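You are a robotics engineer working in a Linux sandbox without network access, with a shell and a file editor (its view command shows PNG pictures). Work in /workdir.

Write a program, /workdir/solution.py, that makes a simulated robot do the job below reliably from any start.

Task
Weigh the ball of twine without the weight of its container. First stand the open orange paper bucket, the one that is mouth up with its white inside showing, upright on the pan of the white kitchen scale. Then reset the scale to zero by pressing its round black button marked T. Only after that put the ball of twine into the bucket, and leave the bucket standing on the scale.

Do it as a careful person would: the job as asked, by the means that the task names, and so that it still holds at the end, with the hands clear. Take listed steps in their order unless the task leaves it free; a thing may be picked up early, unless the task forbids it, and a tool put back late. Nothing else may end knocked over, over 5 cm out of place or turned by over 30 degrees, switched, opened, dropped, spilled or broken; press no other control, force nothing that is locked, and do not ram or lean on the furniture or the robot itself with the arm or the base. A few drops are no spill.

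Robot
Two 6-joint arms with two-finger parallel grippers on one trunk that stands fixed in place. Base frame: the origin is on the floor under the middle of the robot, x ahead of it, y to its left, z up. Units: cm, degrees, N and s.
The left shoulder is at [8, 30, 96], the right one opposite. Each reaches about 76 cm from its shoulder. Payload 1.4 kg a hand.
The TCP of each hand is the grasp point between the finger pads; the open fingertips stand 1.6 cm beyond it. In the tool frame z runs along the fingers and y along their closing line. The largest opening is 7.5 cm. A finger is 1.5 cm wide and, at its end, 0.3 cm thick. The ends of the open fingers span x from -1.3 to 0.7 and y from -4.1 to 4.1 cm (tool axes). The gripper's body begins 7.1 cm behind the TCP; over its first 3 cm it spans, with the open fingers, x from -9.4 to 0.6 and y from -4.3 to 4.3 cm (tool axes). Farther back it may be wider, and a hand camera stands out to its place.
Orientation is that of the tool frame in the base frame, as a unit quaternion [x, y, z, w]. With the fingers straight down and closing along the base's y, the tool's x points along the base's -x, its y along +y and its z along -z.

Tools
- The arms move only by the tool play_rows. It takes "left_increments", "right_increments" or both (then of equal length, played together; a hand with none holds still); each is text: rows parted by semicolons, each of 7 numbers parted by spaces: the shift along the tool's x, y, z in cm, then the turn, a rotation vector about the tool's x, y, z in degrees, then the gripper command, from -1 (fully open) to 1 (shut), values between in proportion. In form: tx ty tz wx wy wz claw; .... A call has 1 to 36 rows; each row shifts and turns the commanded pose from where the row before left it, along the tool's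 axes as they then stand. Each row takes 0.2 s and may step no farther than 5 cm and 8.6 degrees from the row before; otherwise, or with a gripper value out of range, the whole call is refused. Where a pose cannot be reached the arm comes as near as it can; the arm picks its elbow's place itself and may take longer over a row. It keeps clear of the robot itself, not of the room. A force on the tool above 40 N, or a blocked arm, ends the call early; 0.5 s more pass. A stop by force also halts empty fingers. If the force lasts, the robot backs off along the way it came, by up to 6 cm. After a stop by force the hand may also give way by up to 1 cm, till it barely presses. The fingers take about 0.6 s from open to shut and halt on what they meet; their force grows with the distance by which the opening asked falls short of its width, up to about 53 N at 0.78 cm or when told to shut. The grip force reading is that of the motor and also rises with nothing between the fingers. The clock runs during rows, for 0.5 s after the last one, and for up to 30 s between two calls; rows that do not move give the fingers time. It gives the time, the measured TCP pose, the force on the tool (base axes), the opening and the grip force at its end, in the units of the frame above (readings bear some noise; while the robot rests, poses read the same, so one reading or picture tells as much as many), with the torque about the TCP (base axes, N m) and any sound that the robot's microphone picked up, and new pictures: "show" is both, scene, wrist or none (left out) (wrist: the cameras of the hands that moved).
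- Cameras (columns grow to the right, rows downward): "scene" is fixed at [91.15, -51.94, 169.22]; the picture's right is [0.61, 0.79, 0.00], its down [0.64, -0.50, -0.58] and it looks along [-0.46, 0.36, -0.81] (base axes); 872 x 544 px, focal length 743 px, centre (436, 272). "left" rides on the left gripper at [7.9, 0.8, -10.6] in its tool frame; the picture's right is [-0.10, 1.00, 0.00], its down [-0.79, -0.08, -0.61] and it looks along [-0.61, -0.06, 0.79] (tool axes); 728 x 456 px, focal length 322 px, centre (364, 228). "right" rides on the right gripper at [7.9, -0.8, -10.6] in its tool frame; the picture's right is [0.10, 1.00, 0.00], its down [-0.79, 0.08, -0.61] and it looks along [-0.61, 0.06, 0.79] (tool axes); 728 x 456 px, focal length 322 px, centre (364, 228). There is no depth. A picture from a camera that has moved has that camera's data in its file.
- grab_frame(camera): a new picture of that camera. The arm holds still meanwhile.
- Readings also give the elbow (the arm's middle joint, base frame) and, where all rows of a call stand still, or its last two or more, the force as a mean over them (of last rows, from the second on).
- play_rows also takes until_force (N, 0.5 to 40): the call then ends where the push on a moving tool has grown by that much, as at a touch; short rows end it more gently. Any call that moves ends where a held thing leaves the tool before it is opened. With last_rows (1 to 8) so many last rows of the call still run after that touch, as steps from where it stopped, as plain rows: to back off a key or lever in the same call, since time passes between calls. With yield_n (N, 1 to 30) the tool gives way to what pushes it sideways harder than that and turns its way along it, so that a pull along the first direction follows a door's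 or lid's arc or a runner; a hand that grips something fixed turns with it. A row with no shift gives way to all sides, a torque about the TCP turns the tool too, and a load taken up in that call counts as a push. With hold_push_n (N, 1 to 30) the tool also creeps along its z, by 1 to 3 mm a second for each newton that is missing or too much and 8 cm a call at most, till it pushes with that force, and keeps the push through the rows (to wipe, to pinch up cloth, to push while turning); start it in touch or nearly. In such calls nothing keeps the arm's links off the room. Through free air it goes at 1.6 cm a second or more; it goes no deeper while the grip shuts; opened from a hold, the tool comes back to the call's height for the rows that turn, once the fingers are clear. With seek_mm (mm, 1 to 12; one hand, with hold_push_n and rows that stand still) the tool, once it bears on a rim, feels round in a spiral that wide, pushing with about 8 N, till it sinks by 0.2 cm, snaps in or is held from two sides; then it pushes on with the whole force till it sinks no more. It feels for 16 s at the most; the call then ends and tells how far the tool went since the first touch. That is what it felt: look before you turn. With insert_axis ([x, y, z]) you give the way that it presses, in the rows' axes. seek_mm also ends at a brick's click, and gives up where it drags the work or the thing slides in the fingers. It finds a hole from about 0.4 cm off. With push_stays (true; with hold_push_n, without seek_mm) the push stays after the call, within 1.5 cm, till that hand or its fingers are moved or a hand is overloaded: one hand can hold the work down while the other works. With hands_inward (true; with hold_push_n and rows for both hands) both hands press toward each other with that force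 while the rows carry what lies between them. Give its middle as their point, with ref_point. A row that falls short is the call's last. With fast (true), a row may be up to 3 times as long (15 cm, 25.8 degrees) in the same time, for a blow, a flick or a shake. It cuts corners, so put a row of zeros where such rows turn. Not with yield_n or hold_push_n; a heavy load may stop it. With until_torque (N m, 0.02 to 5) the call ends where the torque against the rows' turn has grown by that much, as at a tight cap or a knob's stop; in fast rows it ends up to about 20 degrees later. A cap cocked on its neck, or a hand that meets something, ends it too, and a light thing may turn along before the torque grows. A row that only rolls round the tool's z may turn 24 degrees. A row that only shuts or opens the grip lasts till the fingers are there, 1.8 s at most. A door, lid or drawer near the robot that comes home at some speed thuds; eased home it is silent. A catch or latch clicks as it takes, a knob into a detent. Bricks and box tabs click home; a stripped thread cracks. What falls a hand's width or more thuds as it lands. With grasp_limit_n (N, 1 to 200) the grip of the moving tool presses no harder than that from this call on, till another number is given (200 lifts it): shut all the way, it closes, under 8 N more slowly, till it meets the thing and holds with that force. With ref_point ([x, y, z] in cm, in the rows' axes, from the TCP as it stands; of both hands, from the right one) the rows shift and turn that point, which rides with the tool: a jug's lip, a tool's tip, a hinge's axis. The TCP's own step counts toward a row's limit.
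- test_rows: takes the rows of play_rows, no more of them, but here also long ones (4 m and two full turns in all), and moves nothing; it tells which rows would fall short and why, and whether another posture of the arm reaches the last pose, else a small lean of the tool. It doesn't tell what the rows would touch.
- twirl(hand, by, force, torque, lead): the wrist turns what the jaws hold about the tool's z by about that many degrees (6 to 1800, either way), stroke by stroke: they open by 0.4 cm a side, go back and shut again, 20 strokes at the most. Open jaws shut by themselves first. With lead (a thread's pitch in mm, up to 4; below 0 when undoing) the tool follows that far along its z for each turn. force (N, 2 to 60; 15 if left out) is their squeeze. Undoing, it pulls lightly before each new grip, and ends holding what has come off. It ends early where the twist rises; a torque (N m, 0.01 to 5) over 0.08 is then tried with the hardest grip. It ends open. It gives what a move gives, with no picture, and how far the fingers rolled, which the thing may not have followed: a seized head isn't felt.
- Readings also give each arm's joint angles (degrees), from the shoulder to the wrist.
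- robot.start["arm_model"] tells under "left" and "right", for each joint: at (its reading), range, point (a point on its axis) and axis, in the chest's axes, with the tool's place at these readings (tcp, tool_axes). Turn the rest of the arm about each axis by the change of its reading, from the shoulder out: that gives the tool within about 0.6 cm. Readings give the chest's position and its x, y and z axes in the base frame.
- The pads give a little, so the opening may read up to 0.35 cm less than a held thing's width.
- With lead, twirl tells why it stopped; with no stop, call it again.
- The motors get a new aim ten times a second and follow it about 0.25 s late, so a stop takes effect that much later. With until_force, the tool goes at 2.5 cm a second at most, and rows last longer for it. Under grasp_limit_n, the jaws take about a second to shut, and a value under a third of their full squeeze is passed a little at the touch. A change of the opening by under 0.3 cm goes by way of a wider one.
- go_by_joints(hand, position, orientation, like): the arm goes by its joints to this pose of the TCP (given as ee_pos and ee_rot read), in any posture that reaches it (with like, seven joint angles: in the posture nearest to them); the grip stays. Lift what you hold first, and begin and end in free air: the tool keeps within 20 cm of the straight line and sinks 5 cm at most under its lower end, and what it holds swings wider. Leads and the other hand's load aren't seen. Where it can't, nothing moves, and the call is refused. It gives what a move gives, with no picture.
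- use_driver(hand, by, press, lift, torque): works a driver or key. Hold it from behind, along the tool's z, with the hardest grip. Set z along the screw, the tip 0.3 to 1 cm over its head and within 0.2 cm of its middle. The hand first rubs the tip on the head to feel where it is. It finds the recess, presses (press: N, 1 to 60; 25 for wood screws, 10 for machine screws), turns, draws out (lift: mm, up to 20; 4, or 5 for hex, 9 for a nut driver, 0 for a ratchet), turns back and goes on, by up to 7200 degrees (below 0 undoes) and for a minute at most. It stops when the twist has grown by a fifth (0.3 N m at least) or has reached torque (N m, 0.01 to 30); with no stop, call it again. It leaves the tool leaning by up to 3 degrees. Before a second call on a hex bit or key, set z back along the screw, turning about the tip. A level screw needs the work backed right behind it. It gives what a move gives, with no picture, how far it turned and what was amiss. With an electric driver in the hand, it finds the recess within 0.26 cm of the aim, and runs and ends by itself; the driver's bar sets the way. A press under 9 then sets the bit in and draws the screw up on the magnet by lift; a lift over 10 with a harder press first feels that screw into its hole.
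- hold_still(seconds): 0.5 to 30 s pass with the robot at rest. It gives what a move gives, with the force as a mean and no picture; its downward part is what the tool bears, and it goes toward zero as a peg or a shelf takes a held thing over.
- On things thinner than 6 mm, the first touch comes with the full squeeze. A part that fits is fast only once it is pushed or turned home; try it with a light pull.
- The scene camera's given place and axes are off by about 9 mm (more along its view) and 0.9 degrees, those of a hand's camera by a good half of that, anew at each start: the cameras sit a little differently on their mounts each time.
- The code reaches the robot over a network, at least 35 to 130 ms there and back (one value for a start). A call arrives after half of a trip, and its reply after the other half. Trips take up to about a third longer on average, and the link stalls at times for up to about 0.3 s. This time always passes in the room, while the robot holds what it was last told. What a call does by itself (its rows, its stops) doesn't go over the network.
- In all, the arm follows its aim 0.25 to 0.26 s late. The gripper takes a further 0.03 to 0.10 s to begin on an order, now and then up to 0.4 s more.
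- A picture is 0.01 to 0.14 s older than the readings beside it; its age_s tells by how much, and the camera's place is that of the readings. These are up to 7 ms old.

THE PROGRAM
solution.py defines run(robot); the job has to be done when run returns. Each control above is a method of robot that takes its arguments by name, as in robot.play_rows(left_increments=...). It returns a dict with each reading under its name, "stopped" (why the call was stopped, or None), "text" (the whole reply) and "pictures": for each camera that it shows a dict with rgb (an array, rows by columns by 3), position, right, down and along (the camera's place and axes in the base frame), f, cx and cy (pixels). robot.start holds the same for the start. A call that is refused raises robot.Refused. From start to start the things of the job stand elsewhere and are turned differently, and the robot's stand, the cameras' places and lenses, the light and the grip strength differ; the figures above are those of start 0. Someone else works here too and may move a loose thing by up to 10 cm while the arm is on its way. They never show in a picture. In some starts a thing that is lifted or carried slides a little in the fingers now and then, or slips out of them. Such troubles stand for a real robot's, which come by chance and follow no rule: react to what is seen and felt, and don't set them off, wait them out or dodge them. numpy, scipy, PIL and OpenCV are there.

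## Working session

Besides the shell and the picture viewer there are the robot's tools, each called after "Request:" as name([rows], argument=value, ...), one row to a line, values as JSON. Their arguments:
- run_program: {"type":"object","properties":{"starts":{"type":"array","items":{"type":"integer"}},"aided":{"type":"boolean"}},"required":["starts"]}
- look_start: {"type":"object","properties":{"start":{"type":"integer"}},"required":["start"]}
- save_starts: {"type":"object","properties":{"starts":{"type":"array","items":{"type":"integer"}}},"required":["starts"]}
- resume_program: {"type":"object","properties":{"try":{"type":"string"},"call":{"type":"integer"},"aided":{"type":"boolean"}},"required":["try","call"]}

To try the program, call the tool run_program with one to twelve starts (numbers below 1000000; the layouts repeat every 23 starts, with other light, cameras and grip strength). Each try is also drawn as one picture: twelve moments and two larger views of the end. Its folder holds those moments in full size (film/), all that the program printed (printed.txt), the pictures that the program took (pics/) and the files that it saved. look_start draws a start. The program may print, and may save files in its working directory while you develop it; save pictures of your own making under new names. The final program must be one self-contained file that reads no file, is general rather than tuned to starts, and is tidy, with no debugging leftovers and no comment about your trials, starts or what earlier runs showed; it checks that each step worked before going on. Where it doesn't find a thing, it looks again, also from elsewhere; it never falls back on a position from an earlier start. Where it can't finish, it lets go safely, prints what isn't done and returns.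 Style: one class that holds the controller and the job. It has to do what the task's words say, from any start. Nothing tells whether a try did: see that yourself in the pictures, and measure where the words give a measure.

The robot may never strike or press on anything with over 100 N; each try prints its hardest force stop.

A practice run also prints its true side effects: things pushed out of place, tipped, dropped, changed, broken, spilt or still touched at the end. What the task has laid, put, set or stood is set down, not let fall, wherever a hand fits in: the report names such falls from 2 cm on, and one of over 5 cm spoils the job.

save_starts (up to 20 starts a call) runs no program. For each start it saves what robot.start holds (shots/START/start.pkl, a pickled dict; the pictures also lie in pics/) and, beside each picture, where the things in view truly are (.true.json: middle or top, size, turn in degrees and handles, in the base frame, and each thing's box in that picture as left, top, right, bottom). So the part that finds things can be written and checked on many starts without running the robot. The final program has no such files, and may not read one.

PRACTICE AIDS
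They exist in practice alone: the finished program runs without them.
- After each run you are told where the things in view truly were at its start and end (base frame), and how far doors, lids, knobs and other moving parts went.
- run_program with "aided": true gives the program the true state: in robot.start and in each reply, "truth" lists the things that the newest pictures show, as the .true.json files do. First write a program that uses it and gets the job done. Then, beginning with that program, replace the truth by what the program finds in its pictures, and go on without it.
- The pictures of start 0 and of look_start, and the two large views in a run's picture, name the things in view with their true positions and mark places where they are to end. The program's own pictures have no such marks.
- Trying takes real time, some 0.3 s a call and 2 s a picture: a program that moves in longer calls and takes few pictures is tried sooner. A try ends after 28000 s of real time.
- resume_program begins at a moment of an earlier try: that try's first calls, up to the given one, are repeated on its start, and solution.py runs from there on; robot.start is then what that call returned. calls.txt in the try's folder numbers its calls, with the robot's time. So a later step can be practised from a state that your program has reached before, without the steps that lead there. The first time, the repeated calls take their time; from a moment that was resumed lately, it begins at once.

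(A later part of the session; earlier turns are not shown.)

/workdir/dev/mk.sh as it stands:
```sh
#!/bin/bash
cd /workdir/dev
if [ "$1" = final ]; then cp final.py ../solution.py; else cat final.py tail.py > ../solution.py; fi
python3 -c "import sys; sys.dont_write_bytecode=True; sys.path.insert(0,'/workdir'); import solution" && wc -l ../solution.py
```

```bash
cd /workdir/dev; sed -n 480,960p final.py
```

```text
            self.move(hand, (min(places, key=lambda place: self.strain(hand, rotation, place)), rotation))

    def park(self, hand):
        base = self.arms[hand]["base"]
        heading = 12 * np.sign(base[1])
        position = flat(base) + 27 * level(heading) + UP * (FREE_HEIGHT + 1)
        if np.linalg.norm(self.command[hand][0] - position) > 3:
            self.rise(hand)
            self.reach(hand, position, aim(heading, 10), claw=OPEN)

    def watch(self, hand, target, distance, room=0.0, best_tilt=10):
        """Puts a hand in free air, at least `room` aside of the target, with its camera on it."""
        mount, inward, options = self.mounts[hand], -np.sign(self.arms[hand]["base"][1]), []
        for swing, tilt in product((0, 15, 30, 45), range(-10, 66, 5)):
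            rotation = aim(self.heading(hand, target) + inward * swing, tilt)
            for extra in range(0, 21, 4):
                ray = unit(np.array([0, -0.28, 1])) @ mount["axes"] * (distance + extra)
                position = target - rotation @ (mount["place"] + ray)
                cost = 0.6 * abs(tilt - best_tilt) + 0.2 * swing + extra + self.strain(hand, rotation, position)
                cost += 20 * max(0, FREE_HEIGHT - position[2]) + 20 * max(0, TRUNK_ROOM - position[0])
                cost += 8 * max(0, room - apart(position, target))
                options.append((cost, position, rotation))
        self.rise(hand)
        self.reach(hand, *min(options, key=lambda option: option[0])[1:], claw=OPEN)

    # ---- seeing

    def look(self, camera):
        picture = self.robot.grab_frame(camera=camera)["pictures"][camera]
        if camera == "scene":
            return prepare(picture)
        mount, gap = self.mounts[camera], self.gap(camera)
        rotation = camera_axes(picture).T @ mount["axes"]
        position = picture["position"] - rotation @ mount["place"]
        view = prepare(picture, position)
        if gap > 7.2 and mount["quality"] < 0.88:
            error, quality = mount_error(view, position, rotation, gap)
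            if quality > mount["quality"]:
                mount.update(error=error, quality=quality)
        view["eye"] = view["eye"] + rotation @ mount["error"]
        other = HANDS[camera == "left"]
        return hide_gripper(hide_gripper(view, position, rotation, gap), *self.pose(other), self.gap(other))

    def settle_on(self, view, name, poses, least, shown):
        """Fits a thing from each of the poses, and keeps the best fit if enough of it shows and agrees."""
        fits = []
        for place, rotation in poses:
            tipped = slope(rotation) > 20
            lean = 12 if tipped else 5 if name == "bucket" and self.bucket_handled else 0.5
            yaw = 12 if tipped or name == "scale" else 0
            fits.append(fit(view, KINDS[name]["shape"], place, rotation,
                            [3, 3, 1.2, lean, lean, yaw, view["askew"], view["askew"], 0]))
        fits = [found for found in fits if found["shown"] > shown and found["quality"] > least]
        if fits:
            self.things[name] = max(fits, key=lambda found: found["quality"])
            return self.things[name]
        return None

    def unblocked(self, view, name):
        return hide_bucket(view, self.things["bucket"]) if name == "scale" and "bucket" in self.things else view

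    def track(self, view, name, radius=4.0, least=0.55):
        """Measures a thing near where it was last seen."""
        if name not in self.things:
            return None
        view, last = self.unblocked(view, name), self.things[name]
        rotations = [turn("z", yaw) @ last["rotation"] for yaw in ((-6, 0, 6) if name == "scale" else (0,))]
        poses = search(view, KINDS[name]["shape"], patch(last["place"], radius, 0.4), rotations, 0.5, 2)
        return self.settle_on(view, name, poses + [(last["place"], last["rotation"])], least, 0.3)

    def scan(self, view, name, lost=False):
        """Looks for a thing wherever the view shows the table."""
        view, kind = self.unblocked(view, name), KINDS[name]
        places = patch(np.array([55.0, 0.0, TABLE + kind["rest"]]), 62, kind["step"])
        places = places[np.abs(places[:, 0] - 55) < 33]
        places = places[np.abs(pixels(view, places + UP * kind["height"]) / view["centre"] - 1).max(1) < 1.05]
        poses = search(view, kind["shape"], places, kind["usual"], 0.75 * kind["step"], 5)
        if name == "ball" and self.ball_handled:
            for place, _ in poses[:3]:
                for share in range(3):
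                    poses += search(view, ball_shape, patch(place, 1.2, 0.3), kind["rare"][share::3], 0.3, 1)
        elif lost and kind["rare"]:
            poses += search(view, kind["shape"], places, kind["rare"], 0.75 * kind["step"], 3)
        return self.settle_on(view, name, poses, 0.53, 0.5)

    def hunt(self, hand, name):
        """Looks for a lost thing with the scene camera, then with each hand from several places."""
        for side in HANDS:
            self.park(side)
        if self.scan(self.look("scene"), name, lost=True):
            return
        for side in (hand, HANDS[hand == "left"]):
            base = self.arms[side]["base"]
            for reach, inward in ((45, 0), (50, 35), (65, 10)):
                self.watch(side, flat(base) + UP * TABLE + reach * level(-inward * np.sign(base[1])), 42)
                found = self.scan(self.look(side), name, lost=True)
                if found:
                    break
            self.park(side)
            if found:
                return
        raise RuntimeError(f"the {name} is nowhere to be seen")

    def locate(self, hand, name, distance, room=0.0):
        """Brings a hand's camera to a thing and measures it. Gives the thing and the view."""
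        for attempt, farther in enumerate((0, 0, 4, 8, 2, 6)):
            if name not in self.things:
                self.hunt(hand, name)
            aimed, kind = self.things[name]["place"], KINDS[name]
            self.watch(hand, aimed + UP * kind["height"], distance + farther, room, kind["tilt"])
            view = self.look(hand)
            fresh = name == "ball" and self.ball_handled
            found = (not fresh and self.track(view, name, least=0.62)) or self.scan(view, name)
            if found is None:
                del self.things[name]
            elif self.mounts[hand]["quality"] < 0.76 and attempt < 3:
                self.park(hand)
                self.look(hand)
            elif apart(found["place"], aimed) < 5:
                return found, straighten(view, found["slant"])
        raise RuntimeError(f"the {name} can't be measured")

    def hover(self, hand, name, point, rotation):
        """Steers the fingertips to just over a point of a thing. Gives the way from them to that point."""
        miss = None
        for height, within in ((5.0, 1.0), (2.0, 0.2), (2.0, 0.15), (2.0, 0.15)):
            target = spot(self.things[name], point)
            self.reach(hand, target + UP * height - rotation @ FINGERTIP, rotation, within, step=2.0)
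            found = self.track(self.look(hand), name, least=0.45)
            if found is None or apart(spot(found, point), target) > 3:
                return None
            position, actual = self.pose(hand)
            miss = spot(found, point) - position - actual @ FINGERTIP
            if height < 3 and np.linalg.norm(miss[:2]) < 0.3:
                break
        return miss if np.linalg.norm(miss[:2]) < 0.7 else None

    # ---- the bucket

    def pinch_pose(self, bucket, heading, tilt):
        """The right hand's pose with its fingers astride the bucket's wall, on its right side."""
        height = BUCKET_HEIGHT - np.interp(tilt, (25, 50), (2.0, 1.4))
        rim = level(heading - 90) * wall_radius(height) + UP * height
        return spot(bucket, rim), bucket["rotation"] @ aim(heading, tilt, lean=TAPER)

    def easiest_pinch(self, bucket, tilt, lift, usual=None):
        """The cost and heading of the pinch that is easiest to reach, also when lifted."""
        ahead, options = self.heading("right", bucket["place"]), []
        for heading in ahead + np.arange(-60, 21, 5):
            position, rotation = self.pinch_pose(bucket, heading, tilt)
            cost = self.strain("right", rotation, position, position + UP * lift)
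            options.append((cost + 0.1 * abs(heading - (ahead if usual is None else usual)), heading))
        return min(options)

    def holds_bucket(self):
        return 0.12 < self.gap("right") < 1.5

    def take_bucket(self, seat):
        """Pinches the bucket's rim and lifts it. Gives the hand's tilt, or None."""
        for _ in range(4):
            bucket = self.things["bucket"]
            tilt = min(range(20, 66, 5), key=lambda tilt: tilt + self.easiest_pinch(bucket, tilt, 5)[0]
                       + self.easiest_pinch(seat, tilt, 4)[0])
            heading = self.easiest_pinch(bucket, tilt, 5)[1]
            position, rotation = self.pinch_pose(bucket, heading, tilt)
            self.reach("right", position + UP * 6.5 - 5 * level(heading), rotation, 1.5, claw=AJAR)
            found = self.track(self.look("right"), "bucket", least=0.5)
            if found is None:
                return None
            aimed, (position, rotation) = position, self.pinch_pose(found, heading, tilt)
            if np.linalg.norm(position - aimed) < 1.2:
                break
        else:
            return None
        self.bucket_handled = True
        if self.move("right", (position - UP * 0.4, rotation), step=1.5):
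            miss = position - self.pose("right")[0]
            if 0.35 < np.linalg.norm(miss) < 1.8:
                self.nudge("right", miss)
            self.grip("right", SHUT, grasp_limit_n=25)
            self.way_back = "right", [(position + UP * 4.5, rotation), (position, rotation)], AJAR
            lift = UP * np.interp(tilt, (20, 55), (5.2, 7.0))
            if self.holds_bucket():
                self.move("right", (position + lift, rotation), step=1.0)
            if self.holds_bucket():
                self.things["bucket"] = dict(found, place=found["place"] + lift)
                return tilt
        self.let_go("right", AJAR)
        return None

    def let_go(self, hand, claw):
        self.way_back = None
        self.grip(hand, claw)
        self.nudge(hand, UP * 4.5, step=1.5)

    def place_bucket(self):
        seat = upright(spot(self.things["scale"], BUCKET_SEAT))
        bucket = self.locate("right", "bucket", 32)[0]
        self.locate("left", "scale", 36, ELBOW_ROOM - 3)
        self.things["bucket"] = bucket
        tilt = self.take_bucket(seat)
        if tilt is None:
            return
        goal, heading = flat(seat["place"]) + UP * self.things["bucket"]["place"][2], None
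        drop, expected = goal[2] - bucket["place"][2] - PAN_HEIGHT, upright(goal)
        for attempt in range(6):
            heading = self.easiest_pinch(upright(goal), tilt, 0, heading)[1]
            self.move("right", self.pinch_pose(upright(goal), heading, tilt), step=1.5)
            self.things["bucket"] = expected
            if not self.holds_bucket() or attempt == 5:
                break
            view = self.look("left")
            scale = self.track(view, "scale") or self.scan(view, "scale")
            bucket = scale and self.track(straighten(view, scale["slant"]), "bucket", least=0.5)
            if not bucket:
                break
            seat = upright(spot(scale, BUCKET_SEAT))
            miss = seat["place"] - bucket["place"]
            drop, clearance = -miss[2], -miss[2] - FOOT_RADIUS * np.sin(np.radians(slope(bucket["rotation"])))
            if np.linalg.norm(miss[:2]) < 0.7:
                break
            shift = flat(miss) + UP * (2.2 - clearance) * (abs(2.2 - clearance) > 0.8)
            goal, drop, expected = goal + shift, drop + shift[2], dict(bucket, place=bucket["place"] + shift)
        if self.holds_bucket():
            lag = self.pose("right")[0][2] - self.command["right"][0][2]
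            self.nudge("right", UP * (lag - drop - 0.8), step=0.7)
        self.things["bucket"] = seat
        self.let_go("right", AJAR)

    def stands_on_pan(self, scale, view):
        """Reads the scale in a view. Tells whether the bucket stands upright, wholly on its pan."""
        self.loaded, before = shows_load(view, scale), self.things.get("bucket")
        self.things["bucket"] = upright(spot(scale, BUCKET_SEAT))
        bucket = self.track(view, "bucket", radius=6.0)
        if bucket is None:
            del self.things["bucket"]
            if before:
                self.things["bucket"] = before
            return False
        x, y, z = (bucket["place"] - scale["place"]) @ scale["rotation"]
        return -1.0 < x < 4.5 and abs(y) < 2.2 and abs(z - PAN_HEIGHT) < 1.2 and slope(bucket["rotation"]) < 6

    def inspect(self, hand, room=0.0):
        return self.stands_on_pan(*self.locate(hand, "scale", 36, room))

    # ---- the button

    def press_tare(self):
        """Presses T with the shut fingers, leaning away from the bucket and with the hand edgewise to it."""
        button, options = spot(self.things["scale"], BUTTON), []
        for swing in range(-60, 61, 10):
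            for tilt in range(22, 63, 5):
                rotation = aim(bearing(self.things["bucket"]["place"] - button) + swing, tilt, roll=90)
                position = button - rotation @ FINGERTIP
                start = position + UP * 6 - 11 * rotation[:, 2]
                cost = self.strain("right", rotation, position, position + UP * 5, start)
                options.append((cost + tilt + 0.5 * abs(swing), start, rotation))
        start, rotation = min(options, key=lambda option: option[0])[1:]
        self.reach("right", start, rotation, claw=SHUT)
        miss = self.hover("right", "scale", BUTTON, rotation)
        if miss is not None:
            above = self.command["right"]
            self.nudge("right", miss - UP * 0.8, step=0.6)
            for _ in range(3 + min(self.presses, 2)):
                if "click" not in self.reading.get("heard", ""):
                    self.nudge("right", -UP * 0.6, step=0.3)
            self.presses += 1
            self.move("right", above, step=1.5)
        self.move("right", (start, rotation))

    # ---- the ball

    def ball_pose(self, middle, held, least):
        """The left hand's steepest pose that brings the held ball's middle to a place, and its tilt."""
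        options = []
        for tilt in range(least, 70, 2):
            rotation = aim(self.heading("left", middle), tilt)
            position = middle - rotation @ held
            options.append((tilt + self.strain("left", rotation, position), position, rotation, tilt))
        return min(options, key=lambda option: option[0])[1:]

    def pick_orientation(self, ball, least):
        """How the left hand reaches the ball and stays clear of the bucket; round a ball that lies
        on its side, the fingers close across its axis."""
        bucket, axis, options = self.things["bucket"]["place"], ball["rotation"][:, 2], []
        for swing, lean, tilt in product(range(-45, 46, 15), (-12, 0, 12), range(least, 60, 2)):
            rotation = aim(self.heading("left", ball["place"]) + swing, tilt, lean=lean)
            if self.ball_lies:
                rolls = [bearing(axis @ rotation) + half for half in (-180, 0, 180)]
                choices = [(rotation @ turn("z", roll), ball["place"], abs(roll)) for roll in rolls if abs(roll) < 115]
            else:
                choices = [(rotation, ball["place"] + HOLE - rotation @ FINGERTIP, 0)]
            for rotation, position, roll in choices:
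                points = position + HAND_POINTS @ rotation.T - bucket
                crowding = np.minimum(RIM_RADIUS + 1.5 - np.hypot(*points.T[:2]), BUCKET_HEIGHT + 1.5 - points[:, 2])
                cost = tilt + 0.3 * abs(swing) + abs(lean) + 0.1 * roll + 25 * max(0, crowding.max())
                options.append((cost + self.strain("left", rotation, position, position + UP * 5), rotation))
        return min(options, key=lambda option: option[0])[1]

    def holds_ball(self):
        return 3.0 < self.gap("left") < 7.2 if self.ball_lies else self.gap("left") < 1.9

    def spread_in_hole(self, rotation):
        """Grips a standing ball from inside, not so deep that the shut fingers would jam."""
        self.grip("left", SHUT, grasp_limit_n=200)
        miss = self.hover("left", "ball", HOLE, rotation)
        if miss is None:
            return False
        for shift in (miss - UP * 1.05, -UP * 0.3, -UP * 0.3):
            self.grip("left", SHUT)
            self.nudge("left", shift, step=0.4)
            self.grip("left", SPREAD)
            if not 0.85 < self.gap("left") < 1.9:
                break
        return True

    def close_round_ball(self, rotation):
        """Grips a lying ball from outside."""
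        fingers = rotation[:, 2]
        self.grip("left", OPEN)
        miss = self.hover("left", "ball", -BALL_RADIUS * fingers @ self.things["ball"]["rotation"], rotation)
        if miss is None:
            return False
        self.nudge("left", miss, step=0.7)
        self.nudge("left", fingers * (BALL_RADIUS + 1.9), step=0.7)
        self.grip("left", SHUT, grasp_limit_n=20)
        return True

    def take_ball(self, tilt):
        """Grips the ball and lifts it. Gives its middle in the tool frame, or None."""
        self.ball_lies = abs(self.things["ball"]["rotation"][2, 2]) < 0.9
        if self.ball_lies:
            rotation, grasp, loose = self.pick_orientation(self.things["ball"], 10), self.close_round_ball, OPEN
        else:
            self.things["ball"] = upright(self.things["ball"]["place"])
            rotation, grasp, loose = self.pick_orientation(self.things["ball"], tilt), self.spread_in_hole, SHUT
        if not grasp(rotation):
            return None
        self.ball_handled, position = True, self.pose("left")[0]
        self.way_back = "left", [(position + UP * 4, rotation), (position, rotation)], loose
        if self.holds_ball():
            self.move("left", (position + UP * 4.3, rotation), step=1.0)
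        if self.holds_ball():
            ball, (lifted, actual) = self.things["ball"], self.pose("left")
            if self.ball_lies:
                return np.zeros(3)
            self.things["ball"] = upright(ball["place"] + lifted - position)
            found = self.track(self.look("left"), "ball", radius=1.5, least=0.4) or self.things["ball"]
            if self.holds_ball():
                return (found["place"] - lifted) @ actual
        self.let_go("left", loose)
        return None

    def carry_ball(self, *way):
        """Carries the ball through the poses. Tells whether it got there and is still held."""
        self.way_back[1][:0] = way[::-1]
        return self.move("left", *way, step=2.0) and self.holds_ball()

    def release_ball(self, held):
        """Lets go without bearing on the ball. Tells whether it came off the fingers."""
        if self.ball_lies:
            self.grip("left", OPEN)
            return True
        position, rotation = self.pose("left")[0], self.command["left"][1]
        for attempt in range(6):
            self.move("left", (position + UP * 0.3, rotation), step=0.7)
            self.grip("left", SHUT)
            self.nudge("left", UP * (0.7 + 0.25 * attempt) - unit(rotation @ held) * 1.3, step=0.5)
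            self.grip("left", SPREAD)
            if not self.holds_ball():
                return True
        return False

    def lower_ball(self, bucket, held, tilt):
        """Takes the ball over the rim, sets it on the bucket's floor and draws the hand out."""
        rest = bucket + UP * BUCKET_FLOOR + HOLE
        slant = self.ball_pose(rest, held, tilt)[2]
        rest = rest + level(self.heading("left", rest)) * np.interp(slant, (22, 40), (0, 2.3))
        spare = np.interp(slant, (22, 48), (1.5, 3.8)) if self.ball_lies else np.interp(slant, (35, 48), (0, 0.8))
        over, deep, near, down = (self.ball_pose(rest + UP * height, held, tilt)[:2]
                                  for height in (17, spare + 6, spare + 2, spare))
        if not self.carry_ball(over):
            return
        if self.move("left", deep, near, step=1.5) and self.holds_ball():
            lag = flat(self.pose("left")[0] - near[0])
            self.move("left", (down[0] - lag - UP * 0.6, down[1]), step=0.7)
        if self.holds_ball() and self.pose("left")[0][2] < down[0][2] + 2 and self.release_ball(held):
            self.ball_released, self.way_back = True, None
        self.move("left", *[pose for pose in (deep, over) if pose[0][2] > self.pose("left")[0][2] - 2], step=2.0)

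    def put_ball(self):
        if not self.inspect("right", ELBOW_ROOM):
            return
        watched = self.things["bucket"]["place"]
        if not self.inspect("left"):
            return
        bucket = self.things["bucket"]["place"]
        self.locate("left", "ball", 27)
        tilt = min(30, self.ball_pose(bucket + UP * (BUCKET_FLOOR + BALL_HEIGHT), FINGERTIP, 22)[2])
        held = self.take_ball(tilt)
        if held is None:
            return
        position, rotation = self.command["left"]
        middle = position + rotation @ held
        beside = flat(bucket) + 16 * unit(flat(middle - bucket))
        heights = middle[2], bucket[2] + BUCKET_HEIGHT + BALL_RADIUS + 2.8
        if self.carry_ball(*[self.ball_pose(beside + UP * height, held, tilt)[:2] for height in heights]):
            view = self.look("right")
            scale = self.track(view, "scale") or self.scan(view, "scale")
            if scale and self.stands_on_pan(scale, straighten(view, scale["slant"])):
                moved = flat(self.things["bucket"]["place"] - watched)
                self.lower_ball(bucket + moved * (np.linalg.norm(moved) > 1.2), held, tilt)
        if self.holds_ball():
            self.take_back()
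        self.way_back = None

    def ball_is_in(self):
        """Whether the scale bears the ball, and not beside the bucket."""
        if not (self.ball_handled and self.loaded):
            return False
        ball = None if self.ball_released else self.scan(self.look("right"), "ball")
        return ball is None or not 8 < apart(ball["place"], self.things["bucket"]["place"]) < 16

    def take_back(self):
        """Sets what a hand holds down where it was picked up."""
        if self.way_back:
            hand, way, claw = self.way_back
            self.move(hand, *way, step=1.5)
            self.let_go(hand, claw)

    # ---- the job

    def advance(self):
        """Checks how things stand and does the next step. Tells whether the job is done."""
        self.park("left")
        self.bucket_placed = self.inspect("right")
        if self.loaded is None or (self.bucket_handled and not self.bucket_placed):
            self.bucket_placed = self.inspect("right", ELBOW_ROOM)
        self.tared = self.tared or (self.bucket_placed and self.presses > 0 and self.loaded is False)
        if not self.bucket_placed:
            self.place_bucket()
        elif not self.tared:
            self.press_tare()
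        elif self.ball_is_in():
            return True
        else:
            self.put_ball()
        return False

    def run(self):
        done = False
        try:
            for hand in HANDS:
                self.rise(hand)
            scene = prepare(self.robot.start["pictures"]["scene"])
            for name in KINDS:
                self.scan(scene, name)
            done = any(self.advance() for _ in range(14))
        except (RuntimeError, self.robot.Refused) as trouble:
            print("Stopped:", trouble)
            self.take_back()
        for hand in HANDS:
            self.park(hand)
        steps = {"standing the bucket on the scale": self.bucket_placed, "zeroing the scale": self.tared,
                 "putting the ball into the bucket": done}
        print("The ball is in the bucket on the zeroed scale." if done else
              "Not done: " + ", ".join(step for step, finished in steps.items() if not finished) + ".")


def run(robot):
    Weigher(robot).run()
```

```bash
cd /workdir; cat dev/tail.py; cat dev/rep.py; ls runs | tail -30
```

```text
# ---- dev only
import time as _time
np.set_printoptions(precision=2, suppress=True, linewidth=200)
_N = dict(bucket='blank bucket', scale='kitchen scale', ball='ball of twine')
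PEEK = True
_out = print; _log = []
def print(*a):
    import io; b = io.StringIO(); _out(*a, file=b); _log.append(b.getvalue())
    if a and str(a[0]).startswith(('Stopped', 'Not done', 'The ball')): _out(*a)
class Dev(Weigher):
    truth = {}; n = 0; im = None; log = None
    def note(s, res):
        for t in res.get('truth', []) or []: s.truth[t['name']] = t
    def move(s, hand, *poses, **kw):
        rb = s.robot; keep = {}
        class R_:
            def __getattr__(_, k): return getattr(rb, k)
            def play_rows(_, **kw): keep['r'] = rb.play_rows(**kw); return keep['r']
        s.robot = R_()
        try: ok = super().move(hand, *poses, **kw)
        finally: s.robot = rb
        r = keep.get('r', s.reading); s.note(r)
        if not poses: return ok
        p, R = s.pose(hand); g, G = poses[-1]
        import sys; f = sys._getframe(1); nm = []
        while f and len(nm) < 3 and f.f_code.co_name not in ('advance', 'run'): nm.append(f.f_code.co_name); f = f.f_back
        print(f"{r['t']:6.1f} {hand[0]} {'<'.join(nm)} {g.round(1)} tilt {np.degrees(np.arccos(np.clip(-G[2,2],-1,1))):.0f} err {(p-g).round(1)} r{Rotation.from_matrix(R@G.T).magnitude()*57.3:.1f} F{np.round(r[hand+'_force'])} gap {s.gap(hand)}", '' if ok else ('STOP', r['stopped'], [str(r[k])[:150] for k in r if 'reach' in k]), *[(k, r[k]) for k in r if 'sound' in k or 'heard' in k or 'micro' in k])
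        return ok
    def flush(s):
        if s.im is not None: cv2.imwrite(f'v{s.n:02d}.jpg', s.im, [cv2.IMWRITE_JPEG_QUALITY, 88])
    def look(s, camera):
        s.flush(); g = s.robot.grab_frame; keep = {}
        class R_:
            def __getattr__(_, k): return getattr(rb, k)
            def grab_frame(_, **kw): keep['r'] = g(**kw); return keep['r']
        rb = s.robot; s.robot = R_()
        try: v = super().look(camera)
        finally: s.robot = rb
        s.note(keep['r']); s.n += 1; s.im = keep['r']['pictures'][camera]['rgb'][..., ::-1].copy()
        cs, _ = cv2.findContours(1 - v['free'], cv2.RETR_LIST, cv2.CHAIN_APPROX_SIMPLE); cv2.drawContours(s.im, cs, -1, (255, 120, 0), 1)
        print(f'   look v{s.n:02d} {camera}', *([s.mounts[camera]['error'], round(s.mounts[camera]['quality'], 2)] if camera in HANDS and s.gap(camera) > 7.2 else []))
        return v
    def settle_on(s, view, name, poses, least, shown):
        old = s.things.get(name); f = super().settle_on(view, name, poses, -1, shown)
        if f is None: print('      ', name, 'no candidate'); return None
        t = s.truth.get(_N[name]); e = ''
        if t: e = f"true-err {(spot(f, UP*t['size'][2]/2*(name != 'ball'))-t['centre']).round(1)} tilt {t['tilt']}"
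        ok = f['quality'] > least
        print(f"       {name} {f['place'].round(1)} q{f['quality']:.2f} sh{f['shown']:.2f} {f['shares']} lean {slope(f['rotation']):.1f} slant {Rotation.from_matrix(f['slant']).as_rotvec(degrees=True)[:2].round(1)} {e}", '' if ok else 'REJECTED')
        if s.im is not None:
            v = straighten(view, f['slant'])
            for _, p, a, seen in trace(v, KINDS[name]['shape'], f['place'][None], f['rotation']):
                for u in pixels(v, p[0])[seen[0]]: cv2.circle(s.im, (int(u[0]*16), int(u[1]*16)), 20, (0, 255, 0) if ok else (255, 0, 255), -1, cv2.LINE_AA, 4)
        if not ok:
            s.things.pop(name)
            if old: s.things[name] = old
            return None
        return f
    def peek(s, cam):
        s.look(cam); print('   PEEK', *[(k, s.truth[_N[k]]['centre'], s.truth[_N[k]]['tilt']) for k in _N if _N[k] in s.truth])
    def release_ball(s, held):
        if PEEK: s.peek('right')
        r = super().release_ball(held)
        if PEEK: s.peek('left')
        return r
    def advance(s):
        print('== advance', dict(placed=s.bucket_placed, presses=s.presses, tared=s.tared), 'cpu', round(_time.process_time()))
        return super().advance()
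_sl = shows_load
def shows_load(view, scale):
    r = _sl(view, scale); print('       shows_load', r); return r
def run(robot):
    d = Dev(robot); d.note(robot.start)
    try: d.run()
    finally: d.flush(); open('dev.txt', 'w').write(''.join(_log))
"""short report of the runs with this number"""
import sys,glob,re
for d in sorted(glob.glob(f'/workdir/runs/{int(sys.argv[1]):03d}_*'),key=lambda d:int(d.split('start')[1])):
    try: L=open(d+'/dev.txt').read().splitlines()
    except: print(d,'no log'); continue
    adv=sum(l.startswith('== adv') for l in L)
    stops=[l[:40]+l[l.index("('STOP'"):][:90] for l in L if "'STOP'" in l]
    heard=[l.split()[0]+l[l.index("('heard'"):][9:60] for l in L if "('heard'" in l]
    q={}
    for l in L:
        m=re.match(r' +(bucket|scale|ball) \[.*?\] q([\d.]+)',l)
        if m and 'REJ' not in l: q.setdefault(m[1],[]).append(float(m[2]))
    rej=[re.sub(r' \[.*?\] q',' q',l.strip())[:12] for l in L if 'REJ' in l]
    big=[(l.split()[0],l.split()[2][:22],float(m[1])) for l in L if (m:=re.search(r'\] r([\d.]+) F',l)) and float(m[1])>4]
    gl=[float(re.search(r'gap ([\d.]+)',l)[1]) for l in L if ' l ' in l[:10] and ('carry_ball' in l or 'lower_ball<put' in l)]
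    gr=[float(re.search(r'gap ([\d.]+)',l)[1]) for l in L if ' r ' in l[:10] and (' r place_bucket' in l)]
    nrel=sum('grip<release_ball' in l for l in L)//2
    lean=[m[1] for l in L if (m:=re.search(r'^ +bucket.* tilt (\d+)',l)) and int(m[1])>2]
    pk=[l[l.index("('ball'"):][8:40] for l in L if 'PEEK' in l and "('ball'" in l]
    sh={}
    for l in L:
        m=re.match(r' +(bucket|scale|ball) \[.*?\] q[\d.]+ sh([\d.]+)',l)
        if m and 'REJ' not in l: sh[m[1]]=min(sh.get(m[1],1),float(m[2]))
    g0=[float(re.search(r'gap ([\d.]+)',l)[1]) for l in L if 'grip<take_ball' in l]
    print(d.split('/')[-1],'adv',adv,'minq',[(k[:2],min(v),sh.get(k)) for k,v in q.items()],'rej',len(rej),'gapR',gr,'gapL',[g for g in g0 if g>.03],gl[:4],'rel',nrel,'lean',lean,'\n     ',pk[:1],'heard',heard,*(['STOPS',stops] if stops else []),*(['BIG',big] if big else []))
009_start7
010_start17
010_start21
010_start5
010_start7
011_start0
011_start10
011_start11
011_start12
011_start4
011_start6
011_start8
011_start9
012_start13
012_start15
012_start16
012_start18
012_start19
012_start20
012_start22
012_start31
013_start18
013_start20
013_start22
013_start7
014_start1
014_start18
014_start22
014_start4
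014_start5
```

```bash
cd /workdir/dev; ./mk.sh
```

```text
1027 ../solution.py
```

Request:
run_program(starts=[44,40,53,58,37,46], aided=true)

```text
start 44: the program ran to its end; ended at 115 s after 71 calls; force stops 0; side effects: none; picture: runs/015_start44/film.png
truly, at the start (base frame, cm): blank bucket middle [49.5, -38.2, 82.2], turned -138.0 degrees; kitchen scale middle [55.2, -12.2, 75.9], turned -72.0 degrees; kitchen scale tare button middle [48.7, -20.0, 76.9], slid to -0.0 (shut 0.0, open 0.2); ball of twine middle [51.9, 21.5, 78.6], turned 158.0 degrees; masking tape middle [63.9, 17.0, 76.2], turned -90.0 degrees; twine handle middle [49.7, -87.2, 83.9]; twine handle middle [48.9, -87.9, 82.4]; twine handle middle [50.8, -86.9, 85.5]; twine handle middle [50.5, -87.1, 81.4]; twine handle middle [51.8, -86.9, 84.6]; twine handle middle [49.8, -87.5, 77.5]; twine handle middle [52.6, -86.8, 83.1]; twine handle middle [51.6, -86.8, 79.3]; twine handle middle [50.6, -87.0, 76.2]; twine handle middle [53.4, -87.0, 80.8]; finished bucket middle [52.0, -92.1, 88.2], turned 90.0 degrees
truly, at the end (base frame, cm): blank bucket middle [57.7, -11.9, 84.0], turned -132.0 degrees; kitchen scale middle [55.2, -12.2, 75.9], turned -73.0 degrees; kitchen scale tare button middle [48.7, -20.0, 76.9], slid to -0.0 (shut 0.0, open 0.2); ball of twine middle [60.6, -13.8, 81.3], turned 136.0 degrees; masking tape middle [63.9, 17.0, 76.2], turned -90.0 degrees
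truly, parts that move: kitchen scale tare button slides from 0 (shut) to 2 (open) mm: -0 at the start, -0 to 2 on the way, -0 at the end
The ball is in the bucket on the zeroed scale.

start 40: the program ran to its end; ended at 142 s after 92 calls; force stops 0; side effects: none; picture: runs/015_start40/film.png
truly, at the start (base frame, cm): blank bucket middle [58.5, -33.2, 82.2], turned 155.0 degrees; kitchen scale middle [55.1, -7.7, 75.9], turned -114.0 degrees; kitchen scale tare button middle [45.0, -9.3, 76.9], slid to -0.0 (shut 0.0, open 0.2); ball of twine middle [50.3, 17.8, 78.6], turned -154.0 degrees; masking tape middle [71.6, 12.0, 76.2], turned -90.0 degrees; twine handle middle [54.7, -92.2, 83.9]; twine handle middle [53.9, -92.9, 82.4]; twine handle middle [55.8, -91.9, 85.5]; twine handle middle [55.5, -92.1, 81.4]; twine handle middle [56.8, -91.9, 84.6]; twine handle middle [54.8, -92.5, 77.5]
truly, at the end (base frame, cm): blank bucket middle [56.7, -8.5, 84.0], turned 168.0 degrees; kitchen scale middle [55.1, -7.7, 75.9], turned -114.0 degrees; kitchen scale tare button middle [45.0, -9.3, 76.9], slid to -0.0 (shut 0.0, open 0.2); ball of twine middle [58.5, -10.3, 81.3], turned -177.0 degrees
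truly, parts that move: kitchen scale tare button slides from 0 (shut) to 2 (open) mm: -0 at the start, -0 to 2 on the way, -0 at the end
The ball is in the bucket on the zeroed scale.

start 53: the program ran to its end; ended at 116 s after 72 calls; force stops 0; side effects: none; picture: runs/015_start53/film.png
truly, at the start (base frame, cm): blank bucket middle [67.3, -17.2, 82.2], turned -104.0 degrees; kitchen scale middle [60.0, 9.5, 75.9], turned -90.0 degrees; kitchen scale tare button middle [51.4, 4.0, 76.9], slid to -0.0 (shut 0.0, open 0.2); ball of twine middle [60.4, 33.5, 78.6], turned 99.0 degrees; masking tape middle [75.5, 26.5, 76.2], turned -90.0 degrees; twine length middle [77.9, -36.8, 75.1]; twine length middle [78.0, -38.6, 75.4]; twine length middle [76.5, -44.3, 75.3]; twine length middle [77.1, -44.4, 75.6]; twine length middle [77.2, -43.8, 75.1]; twine length middle [79.7, -40.5, 75.4]; twine length middle [80.4, -38.5, 75.2]; twine length middle [78.9, -47.1, 75.2]; twine length middle [81.7, -39.0, 75.2]
truly, at the end (base frame, cm): blank bucket middle [62.5, 10.7, 84.0], turned -116.0 degrees; kitchen scale middle [60.0, 9.5, 75.9], turned -90.0 degrees; kitchen scale tare button middle [51.4, 4.0, 76.9], slid to -0.0 (shut 0.0, open 0.2); ball of twine middle [63.9, 10.1, 81.3], turned 74.0 degrees
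truly, parts that move: kitchen scale tare button slides from 0 (shut) to 2 (open) mm: -0 at the start, -0 to 2 on the way, -0 at the end
The ball is in the bucket on the zeroed scale.

start 58: the program ran to its end; ended at 111 s after 69 calls; force stops 0; side effects: none; picture: runs/015_start58/film.png
truly, at the start (base frame, cm): blank bucket middle [51.7, -29.5, 82.2], turned -102.0 degrees; kitchen scale middle [53.1, -7.9, 75.9], turned -94.0 degrees; kitchen scale tare button middle [44.2, -12.9, 76.9], slid to -0.0 (shut 0.0, open 0.2); ball of twine middle [44.6, 12.4, 78.6], turned 2.0 degrees; masking tape middle [66.1, 12.0, 76.2], turned -90.0 degrees; twine handle middle [49.7, -92.2, 83.9]; twine handle middle [50.8, -91.9, 85.5]; twine handle middle [48.9, -92.9, 82.4]; twine handle middle [50.5, -92.1, 81.4]; twine handle middle [51.8, -91.9, 84.6]; twine handle middle [52.6, -91.8, 83.1]; twine handle middle [49.8, -92.5, 77.5]; twine handle middle [51.6, -91.8, 79.3]; twine handle middle [50.6, -92.0, 76.2]; twine handle middle [53.4, -92.0, 80.8]
truly, at the end (base frame, cm): blank bucket middle [55.7, -8.1, 84.0], turned -109.0 degrees; kitchen scale middle [53.1, -7.9, 75.9], turned -94.0 degrees; kitchen scale tare button middle [44.2, -12.9, 76.9], slid to -0.0 (shut 0.0, open 0.2); ball of twine middle [58.6, -9.5, 81.3], turned -9.0 degrees
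truly, parts that move: kitchen scale tare button slides from 0 (shut) to 2 (open) mm: -0 at the start, -0 to 2 on the way, -0 at the end
The ball is in the bucket on the zeroed scale.

start 37: the program ran to its end; ended at 142 s after 83 calls; force stops 0; side effects: none; picture: runs/015_start37/film.png
truly, at the start (base frame, cm): blank bucket middle [44.8, -28.7, 82.2], turned -84.0 degrees; kitchen scale middle [43.1, 1.8, 75.9], turned -86.0 degrees; kitchen scale tare button middle [34.9, -4.3, 76.9], slid to -0.0 (shut 0.0, open 0.2); ball of twine middle [42.2, 30.0, 78.6], turned -52.0 degrees; masking tape middle [58.8, 22.0, 76.2], turned -90.0 degrees; twine length middle [67.9, -36.8, 75.1]; twine length middle [68.0, -38.6, 75.4]; twine length middle [66.5, -44.3, 75.3]; twine length middle [67.1, -44.4, 75.6]; twine length middle [67.2, -43.8, 75.1]; twine length middle [69.7, -40.5, 75.4]; twine length middle [70.4, -38.5, 75.2]; twine length middle [71.7, -39.0, 75.2]; twine length middle [68.9, -47.1, 75.2]; twine length middle [71.5, -41.9, 75.6]; twine length middle [73.8, -39.8, 75.3]
truly, at the end (base frame, cm): blank bucket middle [45.2, 2.3, 84.0], turned -59.0 degrees; kitchen scale middle [43.1, 1.8, 75.9], turned -86.0 degrees; kitchen scale tare button middle [34.9, -4.3, 76.9], slid to -0.0 (shut 0.0, open 0.2); ball of twine middle [44.2, 3.1, 81.3], turned -84.0 degrees; masking tape middle [58.8, 22.0, 76.2], turned -90.0 degrees; twine length middle [66.5, -44.3, 75.3]; twine length middle [67.1, -44.4, 75.6]; twine length middle [67.9, -36.8, 75.1]; twine length middle [68.0, -38.6, 75.4]; twine length middle [67.2, -43.8, 75.1]; twine length middle [69.7, -40.5, 75.4]; twine length middle [70.4, -38.5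, 75.2]; twine length middle [68.9, -47.1, 75.2]
truly, parts that move: kitchen scale tare button slides from 0 (shut) to 2 (open) mm: -0 at the start, -0 to 2 on the way, -0 at the end
The ball is in the bucket on the zeroed scale.

start 46: the program ran to its end; ended at 124 s after 76 calls; force stops 0; side effects: none; picture: runs/015_start46/film.png
truly, at the start (base frame, cm): blank bucket middle [47.0, -35.7, 82.2], turned -57.0 degrees; kitchen scale middle [55.7, -1.7, 75.9], turned -106.0 degrees; kitchen scale tare button middle [45.9, -4.6, 76.9], slid to -0.0 (shut 0.0, open 0.2); ball of twine middle [46.9, 23.9, 78.6], turned -114.0 degrees; masking tape middle [64.8, 17.0, 76.2], turned -90.0 degrees; twine handle middle [49.7, -87.2, 83.9]; twine handle middle [48.9, -87.9, 82.4]; twine handle middle [50.8, -86.9, 85.5]; twine handle middle [50.5, -87.1, 81.4]; twine handle middle [51.8, -86.9, 84.6]; twine handle middle [49.8, -87.5, 77.5]; twine handle middle [52.6, -86.8, 83.1]; twine handle middle [51.6, -86.8, 79.3]; twine handle middle [50.6, -87.0, 76.2]; twine handle middle [53.4, -87.0, 80.8]; finished bucket middle [52.0, -92.1, 87.4], turned 70.0 degrees
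truly, at the end (base frame, cm): blank bucket middle [57.6, -2.1, 84.0], turned -61.0 degrees; kitchen scale middle [55.7, -1.7, 75.9], turned -106.0 degrees; kitchen scale tare button middle [45.9, -4.6, 76.9], slid to -0.0 (shut 0.0, open 0.2); ball of twine middle [59.7, -2.6, 81.3], turned -133.0 degrees; masking tape middle [64.8, 17.0, 76.2], turned -90.0 degrees
truly, parts that move: kitchen scale tare button slides from 0 (shut) to 2 (open) mm: -0 at the start, -0 to 1.2 on the way, -0 at the end
The ball is in the bucket on the zeroed scale.
```

```bash
cd /workdir/dev; python3 rep.py 15; grep -n "gap" ../runs/015_start37/dev.txt | cut -c1-150 | sed -n 1,90p
```

```text
015_start37 adv 4 minq [('bu', 0.71, 0.76), ('sc', 0.77, 0.47), ('ba', 0.84, 0.58)] rej 2 gapR [0.28] gapL [] [0.73, 0.75, 0.75, 0.76] rel 3 lean [] 
      [' [44.8, 2.8, 81.3], 1)'] heard ["55.2 'click')"]
015_start40 adv 5 minq [('bu', 0.7, 0.69), ('sc', 0.83, 0.56), ('ba', 0.84, 0.58)] rej 4 gapR [0.31, 0.31] gapL [] [0.84, 0.85, 0.85, 0.85] rel 1 lean [] 
      [' [58.1, -10.0, 81.6], 15)'] heard ["54.7 'click')"]
015_start44 adv 4 minq [('bu', 0.63, 0.7), ('sc', 0.77, 0.49), ('ba', 0.76, 0.62)] rej 2 gapR [0.32] gapL [] [0.75, 0.75, 0.77, 0.77] rel 1 lean [] 
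      [' [59.4, -13.0, 81.7], 24)'] heard ["55.8 'click')"]
015_start46 adv 4 minq [('bu', 0.63, 0.73), ('sc', 0.78, 0.54), ('ba', 0.83, 0.62)] rej 1 gapR [0.28] gapL [] [0.78, 0.76, 0.75, 0.76] rel 1 lean [] 
      [' [59.2, -2.4, 81.6], 11)'] heard ["63.8 'click')"]
015_start53 adv 4 minq [('bu', 0.73, 0.51), ('sc', 0.79, 0.57), ('ba', 0.84, 0.56)] rej 1 gapR [0.37, 0.37] gapL [] [0.79, 0.83, 0.83, 0.84] rel 1 lean ['7', '7'] 
      [' [63.7, 10.1, 81.4], 6)'] heard ["52.5 'click')"]
015_start58 adv 4 minq [('bu', 0.73, 0.71), ('sc', 0.79, 0.56), ('ba', 0.83, 0.6)] rej 1 gapR [0.34] gapL [] [0.78, 0.77, 0.78, 0.79] rel 1 lean [] 
      [' [57.9, -8.9, 81.6], 14)'] heard ["52.9 'click')"]
1:   1.2 l rise [39.6 30.3 97. ] tilt 0 err [-0.   0.1 -0.6] r0.9 F[-5.  0. -4.] gap 7.48 
2:   2.5 r rise [ 39.8 -30.1  97. ] tilt 0 err [ 0.  -0.  -0.8] r1.2 F[-2. -0. -3.] gap 7.49 
7:   8.5 l reach<park [32.4 35.6 98. ] tilt 10 err [ 0.1 -0.  -0. ] r0.3 F[4. 0. 2.] gap 7.48 
8:  11.0 r reach<watch<locate [ 36.   -5.9 101.6] tilt 10 err [-0.1 -0.1  0.2] r0.6 F[-7. -6. -5.] gap 7.49 
13:  14.6 r reach<watch<locate [ 34.5 -30.3 102.4] tilt 20 err [ 0.1  0.1 -0.1] r0.5 F[5. 1. 3.] gap 7.49 
17:  17.6 l reach<watch<locate [ 25.1  16.6 104.3] tilt 25 err [-0.3 -0.  -0.5] r0.8 F[-0.  1. -2.] gap 7.48 
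20:  20.2 r reach<take_bucket<place_bucket [ 40.1 -36.7  93.8] tilt 21 err [-0.6  0.1 -0. ] r0.9 F[-4.  2. -1.] gap 4.91 
23:  22.4 r take_bucket<place_bucket [ 45.  -36.6  86.8] tilt 21 err [-0.4  0.1  0. ] r0.5 F[-5.  1.  1.] gap 4.91 
24:  23.2 r nudge<take_bucket<place_bucket [ 45.4 -36.6  87.2] tilt 21 err [-0.1 -0.   0.1] r0.2 F[-8.  1. -1.] gap 4.91 
25:  26.7 r nudge<grip<take_bucket [ 45.4 -36.6  87.2] tilt 21 err [-0.  -0.   0.1] r0.3 F[-2.  1. -1.] gap 0.28 
26:  28.5 r take_bucket<place_bucket [ 45.  -36.6  92.4] tilt 21 err [-0.3  0.2 -0.8] r1.3 F[-3.  0. -3.] gap 0.28 
27:  33.5 r place_bucket [49.  -5.1 92.4] tilt 21 err [-0.1 -0.2  0.3] r0.6 F[-6. -2. -2.] gap 0.28 
31:  35.9 r nudge<place_bucket [49.  -5.1 88.3] tilt 21 err [ 0.2 -0.1  0.9] r0.9 F[1. 0. 4.] gap 0.28 
32:  36.9 r nudge<grip<let_go [49.  -5.1 88.3] tilt 21 err [ 0.3 -0.1  0.7] r0.9 F[1. 0. 2.] gap 4.89 
33:  38.3 r nudge<let_go<place_bucket [49.  -5.1 92.8] tilt 21 err [ 0.1 -0.2 -0. ] r0.3 F[-4. -2. -2.] gap 4.89 
35:  40.5 l reach<park [32.4 35.6 98. ] tilt 10 err [-0.5 -0.3  0. ] r0.7 F[-0. -1. -1.] gap 7.48 
36:  41.6 r rise<watch<locate [47.3 -6.1 97. ] tilt 21 err [ 0.3 -0.1 -0.9] r0.8 F[6. 4. 0.] gap 4.89 
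37:  43.0 r reach<watch<locate [36.5 -4.3 98.9] tilt 10 err [ 0.5  0.1 -0.4] r0.3 F[6. 4. 2.] gap 7.5 
42:  47.5 r reach<press_tare [31.2 -7.8 94.6] tilt 22 err [ 0.2  0.1 -0.1] r0.2 F[4. 3. 1.] gap 0.01 
43:  49.2 r reach<hover<press_tare [34.6 -5.5 83.4] tilt 22 err [0.2 0.2 0.6] r0.6 F[-2. -2.  2.] gap 0.01 
46:  50.5 r reach<hover<press_tare [33.9 -5.2 79.9] tilt 22 err [0.3 0.1 0.6] r0.6 F[ 1. -2.  3.] gap 0.01 
47:  51.3 r nudge<reach<hover [33.7 -5.3 79.4] tilt 22 err [0.2 0.1 0.5] r0.5 F[1. 0. 2.] gap 0.01 
50:  52.4 r reach<hover<press_tare [34.2 -4.8 79.9] tilt 22 err [-0.1  0.   0.2] r0.5 F[ 2. -1. -1.] gap 0.01 
51:  53.2 r nudge<reach<hover [34.3 -4.8 79.7] tilt 22 err [-0.1  0.   0.2] r0.4 F[-2. -3.  0.] gap 0.01 
54:  55.2 r nudge<press_tare [34.3 -4.8 77. ] tilt 22 err [0.2 0.3 0.8] r0.7 F[-2. -2.  8.] gap 0.01  ('heard', 'click')
55:  56.2 r press_tare [34.3 -4.8 79.7] tilt 22 err [-0.3 -0.1 -0.5] r1.0 F[ 2. -1. -5.] gap 0.01 
56:  58.0 r press_tare [31.2 -7.8 94.6] tilt 22 err [-0.2  0.1 -0.4] r0.8 F[-0.  2. -3.] gap 0.01 
58:  59.0 r rise<watch<locate [31.2 -7.8 97. ] tilt 22 err [-0.1  0.1 -0.3] r0.6 F[-1. -0. -2.] gap 0.01 
59:  62.4 r reach<watch<locate [35.9 -4.6 98.9] tilt 10 err [-0.  -0.   0.2] r1.1 F[1. 1. 0.] gap 7.48 
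64:  65.0 r reach<watch<locate [ 28.  -22.   99.7] tilt 35 err [0.3 0.3 0.1] r0.6 F[3. 1. 2.] gap 7.48 
69:  68.5 l reach<watch<locate [35.3  8.5 98.8] tilt 10 err [-0.1 -0.   0.1] r0.4 F[ 2. -1.  2.] gap 7.48 
74:  71.4 l reach<watch<locate [31.8 29.4 99.5] tilt 10 err [ 0.2 -0.  -0.1] r0.5 F[ 3. -0.  2.] gap 7.48 
77:  73.6 l nudge<grip<spread_in_hole [31.8 29.4 99.5] tilt 10 err [ 0.2 -0.  -0.1] r0.2 F[ 2. -1.  2.] gap 0.03 
78:  75.8 l reach<hover<spread_in_hole [41.  30.1 88.1] tilt 22 err [ 0.2 -0.2  0.3] r0.6 F[2. 1. 2.] gap 0.03 
81:  77.1 l reach<hover<spread_in_hole [41.1 30.  85.5] tilt 22 err [ 0.3 -0.1  0.3] r0.6 F[0. 0. 2.] gap 0.03 
82:  77.9 l nudge<reach<hover [40.9 30.1 85.2] tilt 22 err [ 0.3 -0.1  0.2] r0.4 F[-0.  0.  1.] gap 0.03 
85:  79.0 l nudge<grip<spread_in_hole [40.9 30.1 85.2] tilt 22 err [ 0.3 -0.1  0.2] r0.3 F[ 1. -1.  1.] gap 0.03 
86:  81.2 l nudge<spread_in_hole<take_ball [40.9 30.1 82.1] tilt 22 err [ 0.6 -0.   0.7] r1.4 F[ 0. -0.  3.] gap 0.03 
87:  86.8 l nudge<grip<spread_in_hole [40.9 30.1 82.1] tilt 22 err [0.7 0.  0.7] r1.5 F[-0. -1.  4.] gap 0.91 
88:  88.2 l nudge<grip<spread_in_hole [40.9 30.1 82.1] tilt 22 err [0.6 0.1 0.6] r1.7 F[ 0. -1.  1.] gap 0.0 
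89:  89.0 l nudge<spread_in_hole<take_ball [40.9 30.1 81.8] tilt 22 err [0.7 0.1 0.7] r2.0 F[-1. -1.  3.] gap 0.0 
90:  94.7 l nudge<grip<spread_in_hole [40.9 30.1 81.8] tilt 22 err [0.7 0.1 0.7] r2.0 F[ 0. -0.  4.] gap 0.72 
91:  96.4 l take_ball<put_ball [41.7 30.2 86.8] tilt 22 err [-0.5 -0.1 -0.9] r1.4 F[ 1.  2. -3.] gap 0.72 
94: 100.1 l carry_ball<put_ball [ 42.8  19.2 101.6] tilt 22 err [-0.2  0.1 -0.7] r1.0 F[-2.  0. -3.] gap 0.73 
99: 103.0 l carry_ball<lower_ball<put_ball [ 44.3   3.5 102.3] tilt 26 err [-0.3  0.3 -0.1] r0.5 F[-10.   6.  -7.] gap 0.75 
100: 105.8 l lower_ball<put_ball [44.5  3.4 87.3] tilt 22 err [-0.   0.2  0.3] r0.4 F[-0. -1.  1.] gap 0.75 
101: 107.2 l lower_ball<put_ball [44.5  3.1 84.7] tilt 22 err [0.1 0.2 0.7] r0.2 F[-0.  0.  3.] gap 0.76 
104: 108.3 l release_ball<release_ball<lower_ball [44.6  3.3 85.7] tilt 22 err [ 0.   0.1 -0.3] r0.3 F[ 1. -0. -1.] gap 0.76 
105: 109.3 l nudge<grip<release_ball [44.6  3.3 85.7] tilt 22 err [ 0.1  0.1 -0.2] r0.2 F[ 4. -2.  0.] gap 0.0 
106: 110.8 l nudge<release_ball<release_ball [44.6  3.4 87.7] tilt 22 err [-0.4  0.4 -1.3] r1.7 F[-1.  1. -4.] gap 0.0 
107: 116.4 l nudge<grip<release_ball [44.6  3.4 87.7] tilt 22 err [-0.4  0.4 -1.2] r1.6 F[ 1. -1. -2.] gap 0.78 
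108: 117.6 l release_ball<release_ball<lower_ball [44.6  3.3 85.7] tilt 22 err [-0.1  0.2  0.2] r0.5 F[-2.  2. -1.] gap 0.79 
109: 118.6 l nudge<grip<release_ball [44.6  3.3 85.7] tilt 22 err [-0.1  0.2  0.3] r0.4 F[-1.  0.  0.] gap 0.0 
110: 120.2 l nudge<release_ball<release_ball [44.6  3.4 87.9] tilt 22 err [-0.4  0.4 -1.2] r1.9 F[-1. -1. -4.] gap 0.0 
111: 125.8 l nudge<grip<release_ball [44.6  3.4 87.9] tilt 22 err [-0.4  0.4 -1.2] r1.8 F[ 2. -1. -3.] gap 0.83 
112: 127.2 l release_ball<release_ball<lower_ball [44.6  3.3 85.7] tilt 22 err [0.1 0.1 0.3] r0.2 F[-3.  1.  1.] gap 0.83 
113: 128.2 l nudge<grip<release_ball [44.6  3.3 85.7] tilt 22 err [0.  0.1 0.1] r0.5 F[-1.  1. -1.] gap 0.04 
114: 129.8 l nudge<release_ball<release_ball [44.6  3.4 88.2] tilt 22 err [-0.4  0.4 -1.4] r2.1 F[-0.  0. -4.] gap 0.04 
115: 130.8 l nudge<grip<release_ball [44.6  3.4 88.2] tilt 22 err [-0.1  0.2 -1. ] r1.5 F[ 1. -1. -2.] gap 2.63 
118: 133.2 l lower_ball<put_ball [ 44.3   3.5 102.3] tilt 26 err [ 0.2  0.1 -0.3] r0.4 F[-3.  2. -3.] gap 2.63 
120: 136.2 l reach<park [32.4 35.6 98. ] tilt 10 err [0.4 0.1 0. ] r0.3 F[-0. -1. -1.] gap 7.47 
121: 138.3 r reach<watch<locate [35.8 -4.4 98.7] tilt 10 err [-0.1 -0.2  0.2] r0.6 F[-5. -5. -3.] gap 7.48 
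126: 141.8 r reach<park [ 32.4 -35.6  98. ] tilt 10 err [-0.2  0.1 -0.1] r0.5 F[2. 0. 2.] gap 7.48 
```

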